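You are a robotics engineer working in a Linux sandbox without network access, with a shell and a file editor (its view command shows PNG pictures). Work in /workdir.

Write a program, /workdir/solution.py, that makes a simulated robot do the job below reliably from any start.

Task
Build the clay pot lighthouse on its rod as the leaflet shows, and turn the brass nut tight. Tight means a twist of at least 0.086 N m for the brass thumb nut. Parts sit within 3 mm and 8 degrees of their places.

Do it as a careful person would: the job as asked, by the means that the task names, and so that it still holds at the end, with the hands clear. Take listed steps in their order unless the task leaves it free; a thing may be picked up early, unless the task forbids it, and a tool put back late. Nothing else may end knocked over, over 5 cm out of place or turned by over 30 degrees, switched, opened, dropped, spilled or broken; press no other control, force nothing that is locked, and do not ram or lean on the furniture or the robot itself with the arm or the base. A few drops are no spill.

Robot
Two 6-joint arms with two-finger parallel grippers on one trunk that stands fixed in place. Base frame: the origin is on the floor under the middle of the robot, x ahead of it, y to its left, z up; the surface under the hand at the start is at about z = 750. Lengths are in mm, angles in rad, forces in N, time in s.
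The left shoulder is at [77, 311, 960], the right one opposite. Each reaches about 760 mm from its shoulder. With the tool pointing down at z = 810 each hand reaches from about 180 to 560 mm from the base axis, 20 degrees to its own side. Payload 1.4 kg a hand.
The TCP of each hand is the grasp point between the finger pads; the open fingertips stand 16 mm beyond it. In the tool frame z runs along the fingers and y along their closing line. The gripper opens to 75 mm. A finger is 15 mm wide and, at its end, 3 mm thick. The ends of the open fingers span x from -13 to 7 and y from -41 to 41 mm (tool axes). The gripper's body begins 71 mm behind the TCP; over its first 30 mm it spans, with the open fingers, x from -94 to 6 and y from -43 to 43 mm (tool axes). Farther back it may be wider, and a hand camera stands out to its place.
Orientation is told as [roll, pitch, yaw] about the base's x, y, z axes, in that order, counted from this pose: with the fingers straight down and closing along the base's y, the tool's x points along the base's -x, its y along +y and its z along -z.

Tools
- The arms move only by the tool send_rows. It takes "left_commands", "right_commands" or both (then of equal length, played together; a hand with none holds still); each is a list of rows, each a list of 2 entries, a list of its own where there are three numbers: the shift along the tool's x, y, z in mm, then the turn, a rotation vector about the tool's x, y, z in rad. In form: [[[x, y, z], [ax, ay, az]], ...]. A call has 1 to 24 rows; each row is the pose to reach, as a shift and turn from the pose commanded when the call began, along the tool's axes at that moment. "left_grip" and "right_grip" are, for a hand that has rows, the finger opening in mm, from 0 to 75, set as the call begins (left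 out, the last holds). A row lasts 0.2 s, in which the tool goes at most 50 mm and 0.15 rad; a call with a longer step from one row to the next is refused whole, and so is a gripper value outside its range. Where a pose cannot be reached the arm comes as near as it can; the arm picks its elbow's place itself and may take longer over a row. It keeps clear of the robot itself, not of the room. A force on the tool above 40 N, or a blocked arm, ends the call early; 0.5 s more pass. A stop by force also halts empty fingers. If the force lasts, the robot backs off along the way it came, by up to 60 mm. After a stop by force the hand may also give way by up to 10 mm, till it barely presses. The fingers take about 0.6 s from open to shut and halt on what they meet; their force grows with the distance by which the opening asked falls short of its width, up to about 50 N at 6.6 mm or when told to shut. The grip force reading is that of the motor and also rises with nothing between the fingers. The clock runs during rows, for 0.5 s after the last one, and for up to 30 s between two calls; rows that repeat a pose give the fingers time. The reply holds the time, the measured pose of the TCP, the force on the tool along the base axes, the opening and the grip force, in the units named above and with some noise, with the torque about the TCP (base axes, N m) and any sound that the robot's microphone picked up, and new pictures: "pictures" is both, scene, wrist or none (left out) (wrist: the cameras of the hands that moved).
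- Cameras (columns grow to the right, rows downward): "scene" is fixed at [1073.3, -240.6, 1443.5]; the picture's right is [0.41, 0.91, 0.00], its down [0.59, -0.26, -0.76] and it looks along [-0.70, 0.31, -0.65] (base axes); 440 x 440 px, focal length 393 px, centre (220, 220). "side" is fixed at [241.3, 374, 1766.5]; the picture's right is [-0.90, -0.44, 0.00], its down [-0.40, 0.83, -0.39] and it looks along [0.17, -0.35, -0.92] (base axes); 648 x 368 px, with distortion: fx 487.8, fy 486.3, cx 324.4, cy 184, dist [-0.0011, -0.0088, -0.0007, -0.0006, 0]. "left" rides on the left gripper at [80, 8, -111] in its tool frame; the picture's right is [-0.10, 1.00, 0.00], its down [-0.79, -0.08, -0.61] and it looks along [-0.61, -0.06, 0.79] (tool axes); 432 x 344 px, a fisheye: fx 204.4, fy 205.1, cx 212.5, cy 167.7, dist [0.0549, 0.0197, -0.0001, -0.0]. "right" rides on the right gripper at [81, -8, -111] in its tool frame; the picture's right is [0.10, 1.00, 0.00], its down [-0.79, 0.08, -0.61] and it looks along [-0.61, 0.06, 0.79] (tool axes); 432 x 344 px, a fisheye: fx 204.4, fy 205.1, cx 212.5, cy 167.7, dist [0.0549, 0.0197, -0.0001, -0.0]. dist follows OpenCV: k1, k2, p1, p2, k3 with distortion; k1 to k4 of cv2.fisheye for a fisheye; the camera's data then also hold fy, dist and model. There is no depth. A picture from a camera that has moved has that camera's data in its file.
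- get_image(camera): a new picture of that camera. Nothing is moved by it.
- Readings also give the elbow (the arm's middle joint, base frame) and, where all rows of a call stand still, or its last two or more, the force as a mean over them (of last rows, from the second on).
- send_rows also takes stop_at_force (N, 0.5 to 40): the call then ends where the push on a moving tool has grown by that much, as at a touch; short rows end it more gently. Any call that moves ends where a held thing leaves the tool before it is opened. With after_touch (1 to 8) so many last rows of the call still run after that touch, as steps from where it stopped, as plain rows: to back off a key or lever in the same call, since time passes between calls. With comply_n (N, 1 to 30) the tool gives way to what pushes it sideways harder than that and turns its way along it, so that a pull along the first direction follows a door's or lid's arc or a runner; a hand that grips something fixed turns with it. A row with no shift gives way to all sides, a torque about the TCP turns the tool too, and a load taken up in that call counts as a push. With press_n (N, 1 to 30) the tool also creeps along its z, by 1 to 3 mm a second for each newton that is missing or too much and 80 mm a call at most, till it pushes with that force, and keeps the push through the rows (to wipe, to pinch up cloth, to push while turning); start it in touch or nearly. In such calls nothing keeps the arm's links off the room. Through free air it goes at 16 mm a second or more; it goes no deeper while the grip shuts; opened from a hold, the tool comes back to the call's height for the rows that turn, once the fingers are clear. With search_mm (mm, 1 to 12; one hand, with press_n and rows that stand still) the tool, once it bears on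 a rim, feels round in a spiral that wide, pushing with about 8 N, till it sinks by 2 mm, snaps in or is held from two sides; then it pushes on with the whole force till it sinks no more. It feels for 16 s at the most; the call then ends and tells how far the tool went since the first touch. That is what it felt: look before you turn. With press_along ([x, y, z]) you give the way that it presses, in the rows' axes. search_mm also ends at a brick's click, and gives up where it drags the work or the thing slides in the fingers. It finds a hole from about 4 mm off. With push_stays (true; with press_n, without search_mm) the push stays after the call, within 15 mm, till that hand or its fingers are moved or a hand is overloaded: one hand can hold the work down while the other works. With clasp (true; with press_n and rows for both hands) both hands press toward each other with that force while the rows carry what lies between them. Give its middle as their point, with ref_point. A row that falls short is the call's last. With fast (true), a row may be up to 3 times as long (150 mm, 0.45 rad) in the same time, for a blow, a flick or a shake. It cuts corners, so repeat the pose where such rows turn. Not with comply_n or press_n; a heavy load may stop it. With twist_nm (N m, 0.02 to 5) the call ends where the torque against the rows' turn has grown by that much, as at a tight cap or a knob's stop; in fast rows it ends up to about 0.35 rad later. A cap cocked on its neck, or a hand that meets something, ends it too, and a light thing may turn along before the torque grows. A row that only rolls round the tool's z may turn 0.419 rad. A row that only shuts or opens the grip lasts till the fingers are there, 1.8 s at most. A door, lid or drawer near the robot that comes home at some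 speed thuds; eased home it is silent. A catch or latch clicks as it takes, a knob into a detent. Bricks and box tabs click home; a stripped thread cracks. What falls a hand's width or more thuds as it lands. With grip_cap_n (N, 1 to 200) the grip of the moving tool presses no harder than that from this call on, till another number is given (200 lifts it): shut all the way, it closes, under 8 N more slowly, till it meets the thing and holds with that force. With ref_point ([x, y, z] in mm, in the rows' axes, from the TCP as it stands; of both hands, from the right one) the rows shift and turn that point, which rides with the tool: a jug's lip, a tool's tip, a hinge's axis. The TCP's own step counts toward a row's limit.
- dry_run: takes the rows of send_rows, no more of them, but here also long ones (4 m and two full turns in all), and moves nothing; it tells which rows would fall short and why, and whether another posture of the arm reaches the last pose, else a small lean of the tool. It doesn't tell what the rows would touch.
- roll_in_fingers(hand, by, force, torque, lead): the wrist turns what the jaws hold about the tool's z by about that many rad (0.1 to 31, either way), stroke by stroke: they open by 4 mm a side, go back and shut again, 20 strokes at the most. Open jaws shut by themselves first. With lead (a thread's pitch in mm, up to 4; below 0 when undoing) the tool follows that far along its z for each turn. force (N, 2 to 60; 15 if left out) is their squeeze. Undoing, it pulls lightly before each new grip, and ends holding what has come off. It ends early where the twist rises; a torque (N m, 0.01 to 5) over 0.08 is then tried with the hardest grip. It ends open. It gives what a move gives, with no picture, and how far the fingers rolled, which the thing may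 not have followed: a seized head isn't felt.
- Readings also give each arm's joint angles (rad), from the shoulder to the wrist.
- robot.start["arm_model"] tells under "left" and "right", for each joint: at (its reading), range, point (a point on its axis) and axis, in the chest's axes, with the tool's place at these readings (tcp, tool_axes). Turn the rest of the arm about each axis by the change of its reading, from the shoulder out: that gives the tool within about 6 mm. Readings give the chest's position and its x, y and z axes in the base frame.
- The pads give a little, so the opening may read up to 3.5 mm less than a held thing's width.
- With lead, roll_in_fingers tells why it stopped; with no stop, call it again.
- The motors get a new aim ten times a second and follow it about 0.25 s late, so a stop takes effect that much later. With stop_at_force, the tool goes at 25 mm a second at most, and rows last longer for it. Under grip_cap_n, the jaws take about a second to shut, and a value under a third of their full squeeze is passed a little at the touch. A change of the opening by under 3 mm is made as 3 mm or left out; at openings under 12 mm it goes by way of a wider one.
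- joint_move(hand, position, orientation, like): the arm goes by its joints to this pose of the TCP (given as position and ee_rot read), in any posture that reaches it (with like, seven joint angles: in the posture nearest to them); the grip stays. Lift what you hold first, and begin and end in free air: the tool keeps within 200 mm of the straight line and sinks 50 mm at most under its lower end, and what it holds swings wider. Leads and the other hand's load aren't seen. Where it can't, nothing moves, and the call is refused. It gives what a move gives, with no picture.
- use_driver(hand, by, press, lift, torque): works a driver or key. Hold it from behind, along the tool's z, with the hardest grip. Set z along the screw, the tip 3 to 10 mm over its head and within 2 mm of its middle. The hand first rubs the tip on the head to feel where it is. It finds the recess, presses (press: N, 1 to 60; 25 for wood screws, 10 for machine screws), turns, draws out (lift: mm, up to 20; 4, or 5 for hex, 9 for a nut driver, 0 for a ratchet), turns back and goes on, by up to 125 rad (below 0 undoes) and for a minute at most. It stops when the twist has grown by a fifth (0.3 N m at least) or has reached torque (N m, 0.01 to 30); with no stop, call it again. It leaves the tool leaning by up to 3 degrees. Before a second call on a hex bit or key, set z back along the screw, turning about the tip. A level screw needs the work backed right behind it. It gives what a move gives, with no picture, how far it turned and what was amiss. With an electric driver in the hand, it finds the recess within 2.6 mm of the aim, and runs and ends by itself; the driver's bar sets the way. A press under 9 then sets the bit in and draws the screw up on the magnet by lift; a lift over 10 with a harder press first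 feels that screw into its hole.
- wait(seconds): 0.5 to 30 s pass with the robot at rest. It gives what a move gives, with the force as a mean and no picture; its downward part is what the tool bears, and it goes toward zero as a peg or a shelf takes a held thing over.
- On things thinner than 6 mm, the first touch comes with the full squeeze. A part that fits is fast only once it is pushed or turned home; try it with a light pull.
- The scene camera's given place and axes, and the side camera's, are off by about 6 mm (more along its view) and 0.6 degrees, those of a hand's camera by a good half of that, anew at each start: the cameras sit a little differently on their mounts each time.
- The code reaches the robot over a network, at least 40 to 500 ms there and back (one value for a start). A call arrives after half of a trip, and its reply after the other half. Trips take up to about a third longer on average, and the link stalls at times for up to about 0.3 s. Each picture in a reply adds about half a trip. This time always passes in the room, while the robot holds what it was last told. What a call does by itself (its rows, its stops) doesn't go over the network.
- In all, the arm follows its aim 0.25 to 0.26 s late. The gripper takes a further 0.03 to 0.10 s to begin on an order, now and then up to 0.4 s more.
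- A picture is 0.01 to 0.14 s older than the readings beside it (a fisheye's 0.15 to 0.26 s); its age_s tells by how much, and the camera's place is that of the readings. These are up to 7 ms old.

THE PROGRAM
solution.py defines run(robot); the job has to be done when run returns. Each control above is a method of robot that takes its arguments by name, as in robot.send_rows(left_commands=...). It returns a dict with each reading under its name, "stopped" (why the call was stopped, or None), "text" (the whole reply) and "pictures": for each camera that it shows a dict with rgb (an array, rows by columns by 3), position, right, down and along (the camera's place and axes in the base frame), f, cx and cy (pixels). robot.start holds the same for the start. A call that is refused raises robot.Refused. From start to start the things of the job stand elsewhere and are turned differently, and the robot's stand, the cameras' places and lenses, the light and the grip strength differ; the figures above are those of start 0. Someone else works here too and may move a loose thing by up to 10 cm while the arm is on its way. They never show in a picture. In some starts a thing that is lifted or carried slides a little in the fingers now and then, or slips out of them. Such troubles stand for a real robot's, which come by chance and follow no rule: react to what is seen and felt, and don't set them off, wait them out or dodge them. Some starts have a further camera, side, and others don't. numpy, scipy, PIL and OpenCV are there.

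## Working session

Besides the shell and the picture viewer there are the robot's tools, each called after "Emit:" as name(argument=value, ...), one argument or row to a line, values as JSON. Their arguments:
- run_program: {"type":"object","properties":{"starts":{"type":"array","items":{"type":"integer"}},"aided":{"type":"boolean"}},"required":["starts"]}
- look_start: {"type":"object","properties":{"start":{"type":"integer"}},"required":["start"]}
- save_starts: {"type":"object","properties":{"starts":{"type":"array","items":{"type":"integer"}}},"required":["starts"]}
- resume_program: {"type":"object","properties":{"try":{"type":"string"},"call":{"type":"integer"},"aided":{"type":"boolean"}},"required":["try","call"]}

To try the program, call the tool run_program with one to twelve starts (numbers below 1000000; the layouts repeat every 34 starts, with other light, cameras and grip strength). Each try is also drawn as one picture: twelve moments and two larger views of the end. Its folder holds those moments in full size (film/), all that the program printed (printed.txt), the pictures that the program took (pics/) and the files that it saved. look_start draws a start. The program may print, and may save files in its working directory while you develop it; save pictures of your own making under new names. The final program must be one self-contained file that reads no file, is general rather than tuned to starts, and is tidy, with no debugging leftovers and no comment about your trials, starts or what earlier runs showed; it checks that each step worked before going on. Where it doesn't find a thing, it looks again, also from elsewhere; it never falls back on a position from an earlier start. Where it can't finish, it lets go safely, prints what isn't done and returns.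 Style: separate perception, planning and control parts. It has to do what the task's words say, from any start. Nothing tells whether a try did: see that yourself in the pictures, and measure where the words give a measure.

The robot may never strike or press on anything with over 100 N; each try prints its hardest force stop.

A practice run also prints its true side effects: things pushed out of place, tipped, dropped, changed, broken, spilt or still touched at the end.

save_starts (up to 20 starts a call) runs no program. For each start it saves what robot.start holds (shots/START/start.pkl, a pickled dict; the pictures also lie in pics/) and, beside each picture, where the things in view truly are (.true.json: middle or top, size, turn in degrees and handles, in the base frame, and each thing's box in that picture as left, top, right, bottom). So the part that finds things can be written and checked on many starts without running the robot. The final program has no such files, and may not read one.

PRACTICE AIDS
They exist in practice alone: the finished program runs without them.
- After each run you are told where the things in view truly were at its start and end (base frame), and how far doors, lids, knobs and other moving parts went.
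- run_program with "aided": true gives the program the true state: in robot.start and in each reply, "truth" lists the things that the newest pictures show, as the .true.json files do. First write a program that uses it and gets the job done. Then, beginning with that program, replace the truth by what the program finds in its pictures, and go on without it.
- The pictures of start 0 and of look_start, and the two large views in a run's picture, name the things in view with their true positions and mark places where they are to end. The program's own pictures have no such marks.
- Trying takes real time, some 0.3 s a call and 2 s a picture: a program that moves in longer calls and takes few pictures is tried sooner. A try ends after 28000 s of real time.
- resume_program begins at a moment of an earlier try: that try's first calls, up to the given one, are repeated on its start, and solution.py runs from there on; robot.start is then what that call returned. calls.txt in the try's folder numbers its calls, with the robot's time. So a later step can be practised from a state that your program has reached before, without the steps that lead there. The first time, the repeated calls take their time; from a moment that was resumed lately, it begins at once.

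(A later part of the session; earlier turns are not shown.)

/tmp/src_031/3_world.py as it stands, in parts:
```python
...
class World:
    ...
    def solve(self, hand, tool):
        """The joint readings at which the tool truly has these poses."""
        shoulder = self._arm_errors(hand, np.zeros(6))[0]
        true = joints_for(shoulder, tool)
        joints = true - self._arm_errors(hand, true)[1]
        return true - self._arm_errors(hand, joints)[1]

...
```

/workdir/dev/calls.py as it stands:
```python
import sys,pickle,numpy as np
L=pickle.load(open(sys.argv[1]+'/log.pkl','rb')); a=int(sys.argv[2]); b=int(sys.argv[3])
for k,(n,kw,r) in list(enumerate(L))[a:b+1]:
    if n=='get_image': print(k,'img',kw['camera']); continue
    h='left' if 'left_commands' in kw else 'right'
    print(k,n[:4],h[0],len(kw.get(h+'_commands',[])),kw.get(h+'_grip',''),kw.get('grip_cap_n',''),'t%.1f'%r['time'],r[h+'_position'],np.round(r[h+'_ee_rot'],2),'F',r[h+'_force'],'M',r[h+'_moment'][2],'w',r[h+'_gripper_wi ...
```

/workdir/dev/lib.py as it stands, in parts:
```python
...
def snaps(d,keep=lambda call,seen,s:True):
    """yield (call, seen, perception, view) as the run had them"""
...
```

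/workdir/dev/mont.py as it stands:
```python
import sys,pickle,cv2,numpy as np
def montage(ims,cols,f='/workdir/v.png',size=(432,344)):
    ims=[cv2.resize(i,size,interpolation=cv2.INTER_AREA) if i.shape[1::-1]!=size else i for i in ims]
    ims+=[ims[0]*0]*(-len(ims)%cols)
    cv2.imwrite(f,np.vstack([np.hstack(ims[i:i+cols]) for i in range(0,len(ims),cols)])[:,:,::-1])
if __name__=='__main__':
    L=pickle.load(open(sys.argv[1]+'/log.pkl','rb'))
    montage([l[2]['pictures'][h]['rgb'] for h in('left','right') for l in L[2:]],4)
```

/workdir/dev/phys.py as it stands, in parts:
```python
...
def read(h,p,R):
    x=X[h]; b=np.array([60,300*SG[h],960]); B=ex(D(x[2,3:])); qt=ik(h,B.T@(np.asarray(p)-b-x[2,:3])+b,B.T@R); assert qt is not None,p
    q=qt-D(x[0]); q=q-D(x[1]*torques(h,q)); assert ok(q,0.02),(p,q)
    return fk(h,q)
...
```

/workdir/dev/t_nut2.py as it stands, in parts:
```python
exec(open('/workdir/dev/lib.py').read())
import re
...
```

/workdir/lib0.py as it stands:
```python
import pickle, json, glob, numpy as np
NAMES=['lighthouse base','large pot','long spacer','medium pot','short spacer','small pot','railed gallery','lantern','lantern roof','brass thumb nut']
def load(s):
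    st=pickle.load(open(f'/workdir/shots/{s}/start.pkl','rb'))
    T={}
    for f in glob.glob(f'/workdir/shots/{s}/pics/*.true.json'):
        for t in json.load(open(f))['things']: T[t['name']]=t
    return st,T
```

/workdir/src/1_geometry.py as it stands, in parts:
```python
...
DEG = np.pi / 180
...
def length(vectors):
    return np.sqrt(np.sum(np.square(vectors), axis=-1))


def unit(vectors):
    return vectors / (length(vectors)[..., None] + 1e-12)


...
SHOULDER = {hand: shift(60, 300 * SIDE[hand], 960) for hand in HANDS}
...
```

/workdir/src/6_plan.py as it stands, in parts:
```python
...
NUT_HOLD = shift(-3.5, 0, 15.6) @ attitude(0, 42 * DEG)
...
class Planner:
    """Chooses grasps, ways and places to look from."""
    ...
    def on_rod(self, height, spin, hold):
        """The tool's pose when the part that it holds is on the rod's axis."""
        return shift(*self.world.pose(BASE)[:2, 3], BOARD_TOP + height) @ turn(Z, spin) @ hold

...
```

```bash
cd /workdir && sed -n '/^389/,/^630/p' runs/041_start209/trace.txt | grep -v "twist\| rod " | cut -c1-140; python3 dev/calls.py runs/041_start209 612 630 | grep -v img; echo; tail -52 runs/041_start220/trace.txt | head -14 | cut -c1-200; python3 dev/calls.py runs/041_start220 346 358
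```

```text
389/403 nut seen [-0.2  1.3 -1.6]
389/403 nut down [-0.2  1.3 -1.6] first turn 44.0
394/408 seat [ 0.1 -0.4  6.1] [-0.5  1.1] [True, True] base [541.8 -92.3]
394/408 sweep right [ 75. -30.]
401/415 regrip [-1.3  1.8 -0.1] nut [ -0.2  -0.5 211.1] [True, True] base [542.  -92.2]
409/429 regrip [-0.1  3.6 -3. ] nut [ -0.3  -0.4 211. ] [True, True] base [544.3 -90.9]
417/442 regrip [ 3.8  0.6 -0.2] nut [ -0.3  -0.4 210.8] [True, True] base [549.2 -92.2]
428/458 regrip [-3.6 -0.  -4.5] nut [ -0.2  -0.4 210.5] [True, True] base [547.9 -95.4]
439/474 regrip [ 1.2  1.8 -2.2] nut [ -0.3  -0.4 210.3] [True, True] base [549.2 -95.1]
450/490 regrip [-0.5  3.7 -2.9] nut [ -0.3  -0.4 210.1] [True, True] base [550.8 -93.9]
458/503 regrip [ 1.4  0.4 -5.2] nut [ -0.3  -0.3 209.8] [True, True] base [554.2 -96.4]
464/515 regrip [-2.4  2.3 -8.8] nut [ -0.2  -0.3 209.5] [True, True] base [555.2 -96. ]
471/528 regrip [ 0.3  4.3 -9.4] nut [ -0.1  -0.3 209.3] [True, True] base [558.1 -94.7]
476/537 TROUBLE a pose is out of the right arm's reach
476/537 sweep right [ 68. -22.]
482/543 regrip [-2.3  0.4  0.5] nut [ -0.3  -0.2 209. ] [True, True] base [557.8 -95.9]
489/555 regrip [ 0.7  3.2 -3.1] nut [ -0.4  -0.2 208.8] [True, True] base [559.9 -95.3]
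499/569 regrip [-1.   2.6 -3.7] nut [ -0.5  -0.3 208.5] [True, True] base [560.2 -95.7]
506/580 regrip [-1.9  2.7 -0.6] nut [ -0.6  -0.2 208.2] [True, True] base [560.1 -95.7]
513/592 regrip [-2.3  2.  -3.5] nut [ -0.5  -0.2 208. ] [True, True] base [560.  -95.6]
520/604 regrip [-1.9  2.2 -4.8] nut [ -0.5  -0.1 207.8] [True, True] base [560.1 -95.4]
528/617 regrip [-1.6  2.8 -1.2] nut [ -0.6  -0.1 207.5] [True, True] base [560.  -95.3]
535/628 regrip [-1.2  2.8 -1.3] nut [ -0.6  -0.2 207.3] [True, True] base [560.3 -95.4]
543/641 regrip [-2.8  1.5 -5.4] nut [ -0.5  -0.2 207.1] [True, True] base [560.5 -95.4]
550/653 regrip [-2.8  1.9 -3.7] nut [ -0.5  -0.2 206.8] [True, True] base [560.6 -95.5]
559/666 regrip [-2.6  2.2 -2.2] nut [ -0.5  -0.1 206.5] [True, True] base [560.5 -95.5]
566/678 regrip [-2.5  2.8 -2.4] nut [ -0.5   0.  206.3] [True, True] base [560.8 -95. ]
573/689 regrip [-2.4  2.4 -5.7] nut [ -0.4   0.1 206. ] [True, True] base [560.7 -95. ]
580/701 regrip [-2.4  2.8 -4.4] nut [ -0.4   0.  205.7] [True, True] base [561.  -95.6]
592/722 free [[0.03, 0.03, 0.04, 0.01], [-0.01, -0.04, -0.04, -0.03]]
595/726 regrip [-0.5  0.4 -1.7] nut [ -0.4  -0.1 205.5] [True, True] base [562.3 -97.5]
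605/741 regrip [ 3.1  2.2 -0.7] nut [ -0.2   0.  205.3] [True, True] base [567.7 -96.9]
617/758 regrip [ 7.2 -1.9 -4.2] nut [ -0.   -0.1 205.4] [True, True] base [577.3 -99.6]
626/772 TROUBLE a pose is out of the right arm's reach
626/772 sweep right [ 60. -15.]
628/776 TROUBLE there is no clear way for the right arm
628/776 sweep right [ 60. -15.]
630/782 TROUBLE there is no clear way for the right arm
612 send r 5   t751.2 [576.4, -99.5, 972.1] [ 0.04 -0.73 -0.05] F [1.3, 0.1, 11.3] M 0.13 w 21.8 59.0  
613 send r 5   t752.8 [576.9, -101.9, 973.4] [ 0.03 -0.72 -0.44] F [-1.0, -0.9, 11.7] M 0.11 w 21.8 59.2  
614 send r 3   t754.0 [578.8, -102.2, 977.1] [ 0.04 -0.74 -0.47] F [-1.4, -1.2, 0.0] M 0.07 w 21.8 58.9  
615 send r 18 42  t758.4 [571.2, -103.9, 981.2] [ 0.08 -0.72  1.07] F [2.3, 0.0, 1.3] M 0.03 w 41.7 0.0  
618 send r 1   t759.5 [575.2, -104.7, 981.9] [ 0.07 -0.73  1.07] F [-4.4, 0.7, -0.6] M 0.02 w 41.7 0.0  
619 send r 1   t760.3 [578.0, -107.1, 977.9] [ 0.07 -0.72  1.07] F [2.2, 1.5, 1.1] M 0.01 w 41.7 0.1  
620 send r 1 0 200 t761.8 [578.5, -107.5, 977.0] [ 0.07 -0.73  1.07] F [0.4, 0.0, 0.7] M 0.0 w 21.8 59.0  
621 send r 5   t763.6 [578.6, -109.1, 973.8] [ 0.08 -0.71  1.06] F [0.8, -0.4, 14.3] M 0.01 w 21.8 59.0  
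622 send r 5   t765.4 [580.3, -104.6, 972.2] [ 0.08 -0.72  0.72] F [0.8, 0.7, 14.2] M 0.13 w 21.8 59.1  
623 send r 5   t767.0 [582.9, -102.4, 971.3] [ 0.06 -0.72  0.33] F [1.4, 0.9, 12.3] M 0.21 w 21.8 58.7  
624 send r 5   t768.6 [585.7, -102.6, 972.1] [ 0.04 -0.72 -0.05] F [-0.1, -0.1, 11.2] M 0.14 w 21.8 59.0  
625 send r 5   t770.1 [585.9, -103.6, 972.8] [ 0.03 -0.73 -0.45] F [-1.7, -1.2, 11.9] M 0.2 w 21.8 59.3  
626 send r 3   t771.6 [589.0, -107.0, 978.0] [ 0.04 -0.73 -0.48] F [3.5, 2.7, 1.2] M 0.1 w 21.8 59.2  
627 send l 3 75.0  t772.9 [524.6, 60.7, 1012.3] [ 0.05 -0.93 -1.34] F [-2.2, 1.3, -0.6] M 0.0 w 75.0 0.0  
628 send l 12   t776.0 [362.3, 382.6, 1066.8] [ 0.02 -0.57 -0.17] F [1.8, 0.5, 1.5] M 0.01 w 75.0 0.1  
629 send l 12 75.0  t779.1 [525.7, 60.7, 1011.9] [ 0.06 -0.93 -1.34] F [0.1, 0.9, 0.7] M 0.03 w 75.0 0.0  
630 send l 12   t782.1 [365.8, 382.3, 1064.4] [ 0.03 -0.58 -0.17] F [-0.4, -0.1, -1.3] M -0.01 w 75.0 0.2  

327/476 width 21.6 error [ 0.4 -2.1  0.7]
332/484 over rod [-1.2  3.8  3.6] hold [-0.11  0.26 -2.56 -0.   -0.05  0.  ] ['base', 'brass', 'lante', 'raile']
341/493 align [-0.5 -0.6 -2. ] sd [0.52 0.6  0.36] [True, True] tilt [0.3 0.7]
348/502 nut felt [-0.9 -0.5 -1.4]
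350/502 nut seen [-0.9  0.2 -1.7]
350/502 nut down [-0.9  0.2 -1.7] first turn 19.0
355/508 seat [-0.1 -0.5  6.1] [-0.1 -0.1] [True, True] base [536.1  98.2]
355/508 sweep left [ 37. -82.]
356/513 TROUBLE there is no clear way for the left arm
356/513 sweep left [ 37. -82.]
356/513 TROUBLE there is no clear way for the left arm
356/513 sweep left [ 37. -82.]
356/513 TROUBLE there is no clear way for the left arm
356/513 sweep left [ 37. -82.]
346 send r 1   t499.6 [534.6, 99.4, 1004.7] [ 0.05 -0.94  0.84] F [-0.2, -0.4, -0.1] M 0.02 w 21.6 56.9  
347 send r 1   t500.7 [534.6, 99.4, 1004.7] [ 0.05 -0.94  0.84] F [-0.3, -0.5, -0.5] M -0.01 w 21.6 56.5  
348 send r 5   t502.5 [535.0, 99.6, 997.3] [ 0.05 -0.94  0.84] F [1.0, -0.5, 2.2] M 0.01 w 21.6 56.8  
349 img right
350 img left
351 send r 5   t505.8 [535.1, 100.0, 997.9] [ 0.09 -0.95  0.49] F [0.8, 0.6, -0.2] M -0.01 w 21.6 56.0  
352 send r 1 50  t507.1 [534.8, 100.3, 995.8] [ 0.09 -0.95  0.49] F [0.1, -0.4, -0.2] M 0.0 w 49.5 0.0  
353 send r 3   t508.5 [534.8, 99.6, 1008.6] [ 0.08 -0.95  0.5 ] F [-1.1, -1.2, -0.5] M -0.02 w 49.5 0.1  
354 img right
355 img left
356 send r 10 75.0  t512.7 [462.9, -145.5, 1009.6] [ 0.01 -0.92  1.27] F [1.2, -0.4, 0.0] M 0.02 w 74.7 0.1  
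357 send l 7   t515.7 [368.1, 381.5, 1060.1] [-0.   -0.55 -0.18] F [-1.5, -0.9, -1.7] M 0.04 w 75.0 0.0  
358 send r 11   t518.9 [363.4, -383.3, 1061.6] [ 0.   -0.55  0.13] F [1.2, -0.5, 0.1] M 0.05 w 74.7 0.0  
```

View /workdir/runs/041_start220/film.png

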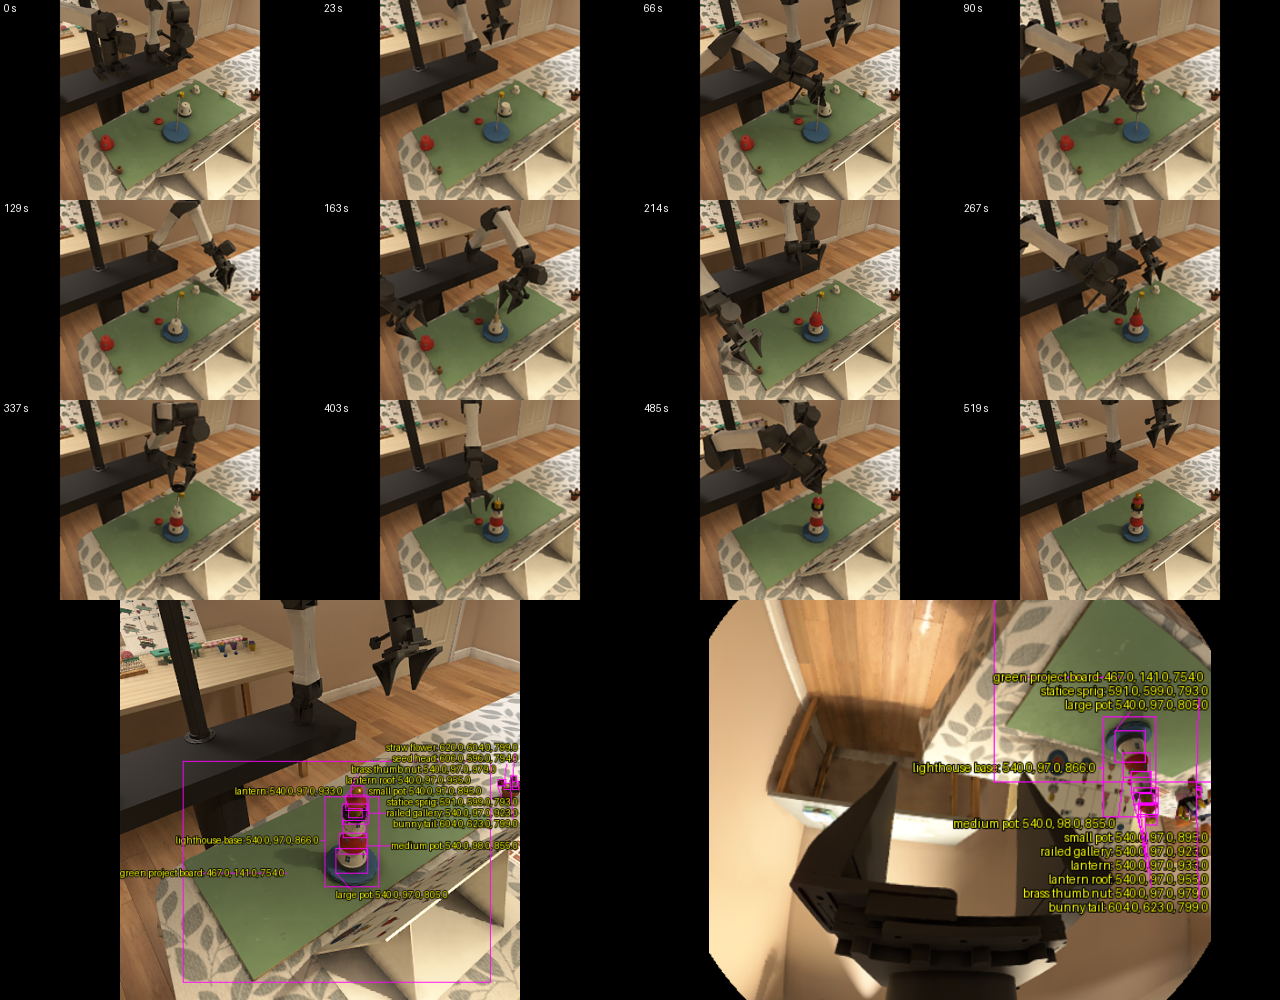

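```bash
cd /workdir && cat > dev/t_creep.py <<'E'
exec(open('/workdir/dev/lib.py').read())
import re
for d in sorted(sum((glob.glob('runs/%s_*'%a) for a in sys.argv[1:]),[])):
    T=open(d+'/trace.txt').read().split('\n'); hand=None; P=[]; k=None
    for l in T:
        if ' sweep ' in l and hand is None: hand=l.split()[2]; sw=l[l.index('['):]
        if ' free ' in l and k is None: k=len(P)
        if ' regrip ' in l: P.append(np.array(l.split('base [')[1].strip(']').split(),float))
    if not P or k is None: continue
    P=np.array(P); r=P[0]-SHOULDER[hand][:2,3]; u=unit(r); M=np.array([u,[-u[1],u[0]]]); Q=(P-P[0])@M.T
    print(d[-8:],hand[0],sw,'R %.0f'%length(r),'rundown',Q[k].round(),'max',np.abs(Q[:k]).max().round(),'tight rad',np.diff(Q[k:,0]).round(),'tan',np.diff(Q[k:,1]).round())
E
python3 dev/t_creep.py 037 038 040 041; python3 - <<'E'
exec(open('/workdir/dev/lib.py').read())
for call,seen,per,v in snaps('runs/041_start220',lambda c,s,_:c==355):
    w=per.world; pl=Planner(w)
    for h in (205,229,241):
        print(h,w.solve('left',pl.on_rod(h,37.5*DEG,NUT_HOLD)))
E
```

```text
start125 l [ 30. -98.] R 468 rundown [-4.  1.] max 6.0 tight rad [3. 0. 5.] tan [1. 1. 1.]
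start128 l [ 30. -90.] R 478 rundown [-11.  -4.] max 14.0 tight rad [1. 8.] tan [ 0. -0.]
start132 l [ 53. -60.] R 502 rundown [ 1. -0.] max 5.0 tight rad [0. 0.] tan [ 0. -0.]
start133 l [ 35. -95.] R 346 rundown [-7.  2.] max 13.0 tight rad [1. 6. 3.] tan [-0.  2.  2.]
start135 l [ 22. -90.] R 511 rundown [-2.  2.] max 3.0 tight rad [1.] tan [1.]
start136 l [ 30. -75.] R 502 rundown [-3. -4.] max 5.0 tight rad [9. 1.] tan [1. 0.]
start143 l [ 46. -84.] R 338 rundown [1. 4.] max 10.0 tight rad [1. 3.] tan [0. 3.]
start138 r [103. -28.] R 445 rundown [-2. -1.] max 6.0 tight rad [6.] tan [-0.]
start142 r [ 72. -58.] R 319 rundown [-26.  -6.] max 27.0 tight rad [1. 3.] tan [ 1. -1.]
start149 l [ 39. -91.] R 369 rundown [-21.  -4.] max 24.0 tight rad [0.] tan [0.]
start153 l [ 53. -75.] R 493 rundown [-6. -1.] max 6.0 tight rad [1. 0.] tan [-1. -0.]
start158 l [ 50. -80.] R 402 rundown [-5. -1.] max 9.0 tight rad [-0.  1.] tan [-1.  3.]
start163 l [ 35. -95.] R 456 rundown [-14.   4.] max 16.0 tight rad [3. 0.] tan [2. 2.]
start171 l [  24. -106.] R 430 rundown [-4.  7.] max 8.0 tight rad [0. 0.] tan [0. 3.]
start174 r [ 88. -42.] R 400 rundown [-10.   4.] max 13.0 tight rad [ 0. -0.] tan [-0. -0.]
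start178 r [ 91. -39.] R 444 rundown [-9.  1.] max 13.0 tight rad [ 0. -0.] tan [-0.  1.]
start179 l [ 38. -90.] R 479 rundown [3. 0.] max 5.0 tight rad [1. 4.] tan [1. 1.]
start181 l [  28. -103.] R 477 rundown [-2.  3.] max 8.0 tight rad [0. 1.] tan [0. 3.]
start182 r [110. -20.] R 404 rundown [0. 0.] max 4.0 tight rad [0. 0.] tan [-0.  0.]
start184 l [ 42. -88.] R 475 rundown [-5.  4.] max 9.0 tight rad [-0.  0.] tan [-0. -0.]
start185 l [ 30. -90.] R 508 rundown [-3.  1.] max 4.0 tight rad [0.] tan [0.]
start193 l [ 30. -98.] R 472 rundown [-1. -2.] max 2.0 tight rad [1. 1. 4.] tan [-0.  1. -3.]
start194 l [ 22. -90.] R 501 rundown [-2. -2.] max 3.0 tight rad [ 0. -0.] tan [-1. -0.]
start198 r [ 99. -31.] R 416 rundown [-9.  5.] max 12.0 tight rad [3.] tan [1.]
start204 l [ 30. -75.] R 501 rundown [-0. -4.] max 5.0 tight rad [7. 1.] tan [ 0. -1.]
start207 l [ 37. -82.] R 503 rundown [-3.  2.] max 3.0 tight rad [-0. -1.] tan [-0.  5.]
start209 r [ 75. -30.] R 525 rundown [ 17. -13.] max 16.0 tight rad [5. 8.] tan [-2. -6.]
start211 l [ 46. -84.] R 340 rundown [-18.  -2.] max 22.0 tight rad [ 0.  1. -0.] tan [0. 6. 1.]
start214 r [ 83. -22.] R 517 rundown [ 1. -1.] max 3.0 tight rad [2. 1. 7.] tan [ 1.  1. -4.]
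start223 l [ 60. -68.] R 494 rundown [1. 2.] max 4.0 tight rad [-1. -0.] tan [-1. -1.]
start224 r [ 75. -45.] R 503 rundown [-3.  8.] max 7.0 tight rad [ 0. -0.] tan [ 1. -1.]
start225 r [103. -28.] R 444 rundown [-3.  3.] max 7.0 tight rad [6. 1. 5.] tan [3. 4. 1.]
start233 l [ 50. -80.] R 281 rundown [-24.  -9.] max 27.0 tight rad [1. 1.] tan [-0.  0.]
start235 l [ 35. -95.] R 353 rundown [-12.  -2.] max 18.0 tight rad [1.] tan [-0.]
start237 l [ 22. -82.] R 517 rundown [1. 1.] max 4.0 tight rad [ 0. -0.] tan [ 0. -0.]
205 [-0.55  0.81 -0.81  1.22  0.66 -1.1 ]
229 [-0.55  0.88 -1.04  1.38  0.66 -1.1 ]
241 [-0.55   nan   nan   nan   nan   nan]
```

```bash
cd /workdir && ls src dev && grep -n "class \|    def " src/8_build.py
```

```text
dev:
__pycache__
ba.py
ba10.pkl
cal1.py
calls.py
col.pkl
col.py
dry.py
ed.py
em.py
fake.py
ffit.py
final.sh
hard.py
kfit.py
kin.py
lib.py
lint.py
mask_left.npy
mask_right.npy
mk.sh
mont.py
mounts.pkl
phys.py
pics.py
replay.py
show.py
sum.sh
t3.py
t4.py
t5.py
t_board.py
t_body.py
t_cal.py
t_cast.py
t_col.py
t_conf.py
t_creep.py
t_det.py
t_det2.py
t_gal.py
t_nut.py
t_nut2.py
t_plan.py
t_plat.py
t_rod.py
t_rod2.py
t_shape.py
t_survey.py
t_why.py
t_width.py
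tail.py
tr.sh
trk.py
v1.py
vers
vis.py
zoom.py

src:
1_geometry.py
2_things.py
3_world.py
4_view.py
5_perceive.py
6_plan.py
7_arms.py
8_build.py
8:class Pilot:
11:    def __init__(self, arms, planner):
14:    def space(self, hand, floor=None, ignore=(), opening=None):
18:    def _go(self, hand, tools, floor, opening=None):
28:    def travel(self, hand, tools, floor=None, opening=None):
35:    def rest(self, hand, busy=None, floor=None):
38:    def make_room(self, hand, busy):
45:    def post_observer(self, hand, busy):
54:class Scout:
57:    def __init__(self, robot, eyes, pilot):
62:    def picture(self, camera):
65:    def look(self, *cameras, first=()):
73:    def sight(self, *cameras, first):
77:    def _look_round(self, targets, floor):
90:    def _views(self, shots):
98:    def survey(self):
128:    def _search(self, name, views, least):
134:    def find(self, name, near=None, closely=False):
150:    def inspect(self, part):
156:    def check_base(self, seen):
164:class Picker:
167:    def __init__(self, scout):
171:    def choose(self, part):
180:    def pick(self, part):
196:    def _approach(self, grasp):
213:    def _close_round(self, grasp):
217:        def error():
239:    def _take(self, grasp):
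253:    def _is_at_rod(self, part):
256:    def _lift(self, hand, part, rise):
263:    def check_hold(self, hand, part):
267:    def see_held(self, hand, part, cameras):
282:    def set_down(self, grasp):
302:    def empty_hands(self):
325:class Stacker:
328:    def __init__(self, picker):
332:    def bore_error(self, part, height):
337:    def move_to(self, hand, part, height, pace):
341:    def bring_over_rod(self, hand, part):
363:    def align(self, hand, part, spin, offset=np.zeros(3)):
367:        def error():
382:    def thread(self, hand, part, spin):
403:    def let_go(self, hand, part, height):
415:    def lower(self, hand, part, spin):
433:    def check_seat(self, hand, part, height):
452:    def mount(self, hand, part):
466:class NutTurner:
469:    def __init__(self, stacker):
474:    def orbit(self, height, spins, hold=NUT_HOLD):
478:    def spins(first, last, step=6.5 * DEG):
482:    def height(self):
485:    def _set_on(self, hand, spin):
500:    def mount(self, hand):
517:    def _take_station(self):
531:    def _swing_back(self, hand, at, left, *then):
535:    def _regrip(self, hand, at, left, squeeze):
539:        def error():
554:    def _run_down(self, hand, left, right):
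568:    def _twists(self, hand, left, right, height, push):
580:    def _pull_tight(self, hand, at, left, right):
603:    def _lift_off(self, hand):
606:    def tighten(self):
620:class Builder:
625:    def __init__(self, robot):
634:    def step(self):
652:    def build(self):
666:    def stand_clear(self):
```

```bash
cd /workdir && cat src/7_arms.py
```

```text
# =============================================================================
# Control
# =============================================================================

class Trouble(Exception):
    """A step did not work out."""


class DeadEnd(Trouble):
    """A step did not work out, and there is little hope that it will next time."""


MISHAPS = (Trouble, ValueError)      # the geometry refuses a pose that has no joint angles


class Arms:
    """Moves the arms by rows and passes their readings on to the world."""

    def __init__(self, robot, world):
        self.robot, self.world, self.reply = robot, world, robot.start
        self.aim = dict(world.reading)

    @property
    def fell_short(self):
        return "out of reach" in self.reply["text"]

    def _note(self, reply):
        self.reply = reply
        for hand in HANDS:
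            self.world.set_reading(hand, read_pose(reply, hand))
            self.world.opening[hand] = reply[hand + "_gripper_width"]

    def send(self, hand, aims, opening=None, squeeze=None):
        """Play poses, given as the motors read them, one to a row."""
        options = {hand + "_grip": opening, "grip_cap_n": squeeze}
        options = {key: value for key, value in options.items() if value is not None}
        for first in range(0, len(aims), 24):
            chunk = aims[first:first + 24]
            rows = [to_vector(inverse(self.aim[hand]) @ aim).reshape(2, 3).tolist() for aim in chunk]
            try:
                self._note(self.robot.send_rows(**{hand + "_commands": rows}, **options))
            except self.robot.Refused as refusal:
                raise Trouble(f"a move was refused: {refusal}") from refusal
            self.aim[hand], options = chunk[-1], {}
            if self.reply["stopped"]:
                self.aim = dict(self.world.reading)
                raise Trouble(f"the {hand} arm stopped: {self.reply['stopped']}")
            if self.fell_short:
                LOG("short", [l for l in self.reply["text"].split("\n") if "reach" in l])
                self.aim[hand] = self.world.reading[hand]
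                if length(difference(chunk[-1], self.aim[hand])[:3]) > 12:
                    raise Trouble(f"the {hand} arm fell short")

    def grip(self, hand, opening, squeeze=None):
        """Set the fingers; a part that shifts as they close may stop the call, which does no harm."""
        for _ in range(2):
            try:
                return self.send(hand, [self.aim[hand]], opening, squeeze)
            except Trouble:
                if "left the tool" not in str(self.reply["stopped"]):
                    raise

    def glide(self, hand, waypoints, pace=38.0, opening=None, squeeze=None, wait=False):
        """Follow joint waypoints at so many mm a row, leading each joint by its friction."""
        start = self.world.joints(hand)
        corners = np.vstack([start, waypoints])
        if np.isnan(corners).any():
            raise Trouble(f"a pose is out of the {hand} arm's reach")
        way = np.vstack([np.linspace(a, b, 24, endpoint=False) for a, b in zip(corners, corners[1:])] + [corners[-1]])
        tools = link_frames(SHOULDER[hand], way)[-1]
        turns = Rotation.from_matrix(tools[1:, :3, :3] @ np.swapaxes(tools[:-1, :3, :3], 1, 2)).magnitude()
        clock = np.cumsum(np.r_[0, np.maximum(length(np.diff(tools[:, :3, 3], axis=0)) / pace, turns / 0.122) + 1e-9])
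        strides = np.minimum(0.4 * np.arange(np.ceil(clock[-1] + 0.8), 0, -1), 1)
        times = np.cumsum(strides) / strides.sum() * clock[-1]
        joints = np.stack([np.interp(times, clock, column) for column in way.T], 1)
        lead = np.nan_to_num(joints_for(SHOULDER[hand], self.aim[hand]) - start)
        aims = [self.aim[hand]] * wait
        for before, now in zip(np.vstack([start, joints]), joints):
            lead = np.clip(lead + now - before, -FRICTION_LAG, FRICTION_LAG)
            aims += self._steps(aims[-1] if aims else self.aim[hand], link_frames(SHOULDER[hand], now + lead)[-1])
        self.send(hand, aims, opening, squeeze)

    @staticmethod
    def _steps(last, aim):
        """As many rows as it takes to get from one aim to the next."""
        step = difference(aim, last)
        count = int(max(length(step[:3]) / 49, length(step[3:]) / 0.148)) + 1
        return [nudged(last, step * (k + 1) / count) for k in range(count)]

    def joints_at(self, hand, tools):
        """The joints for true tool poses near the present one, where its wobble still holds."""
        world = self.world
        here, wobble = world.pose(hand), world.state[world.slots[hand + " wobble"]]
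        return world.solve(hand, np.array([
            nudged(tool, -wobble * np.exp(-travel(difference(tool, here)) / WOBBLE_RANGE)) for tool in tools]))

    def line(self, hand, *tools, **options):
        """Move straight from pose to pose."""
        poses = [self.world.pose(hand)]
        for tool in tools:
            last, step = poses[-1], difference(tool, poses[-1])
            count = int(travel(step) / 20) + 1
            poses += [nudged(last, step * (k + 1) / count) for k in range(count)]
        self.glide(hand, self.joints_at(hand, poses[1:]), **options)

    def settle(self, hand, error, across, along):
        """Shift the aim till the error, a function that gives mm, is small across and along the vertical."""
        for _ in range(6):
            miss = error()
            blocked = travel(difference(self.aim[hand], self.world.reading[hand])) > 18
            if blocked or length(miss[:2]) <= across and abs(miss[2]) <= along:
                break
            self.send(hand, [shift(*0.7 * np.clip(miss, -8, 8)) @ self.aim[hand]])
            if self.fell_short:
                break

    def pressing(self, hand, tool, force):
        """The aim at which the soft joints hold the tool at its pose while it presses straight down."""
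        joints = self.joints_at(hand, [tool])[0]
        if np.isnan(joints).any():
            raise Trouble(f"a pose is out of the {hand} arm's reach")
        torques = -force * jacobian(link_frames(SHOULDER[hand], joints))[2] / 1000
        return link_frames(SHOULDER[hand], joints + torques / STIFFNESS)[-1]

    def press_through(self, hand, tools, forces):
        aims = [self.aim[hand]]
        for tool, force in zip(tools, forces):
            aims += self._steps(aims[-1], self.pressing(hand, tool, force))
        self.send(hand, aims[1:])
```

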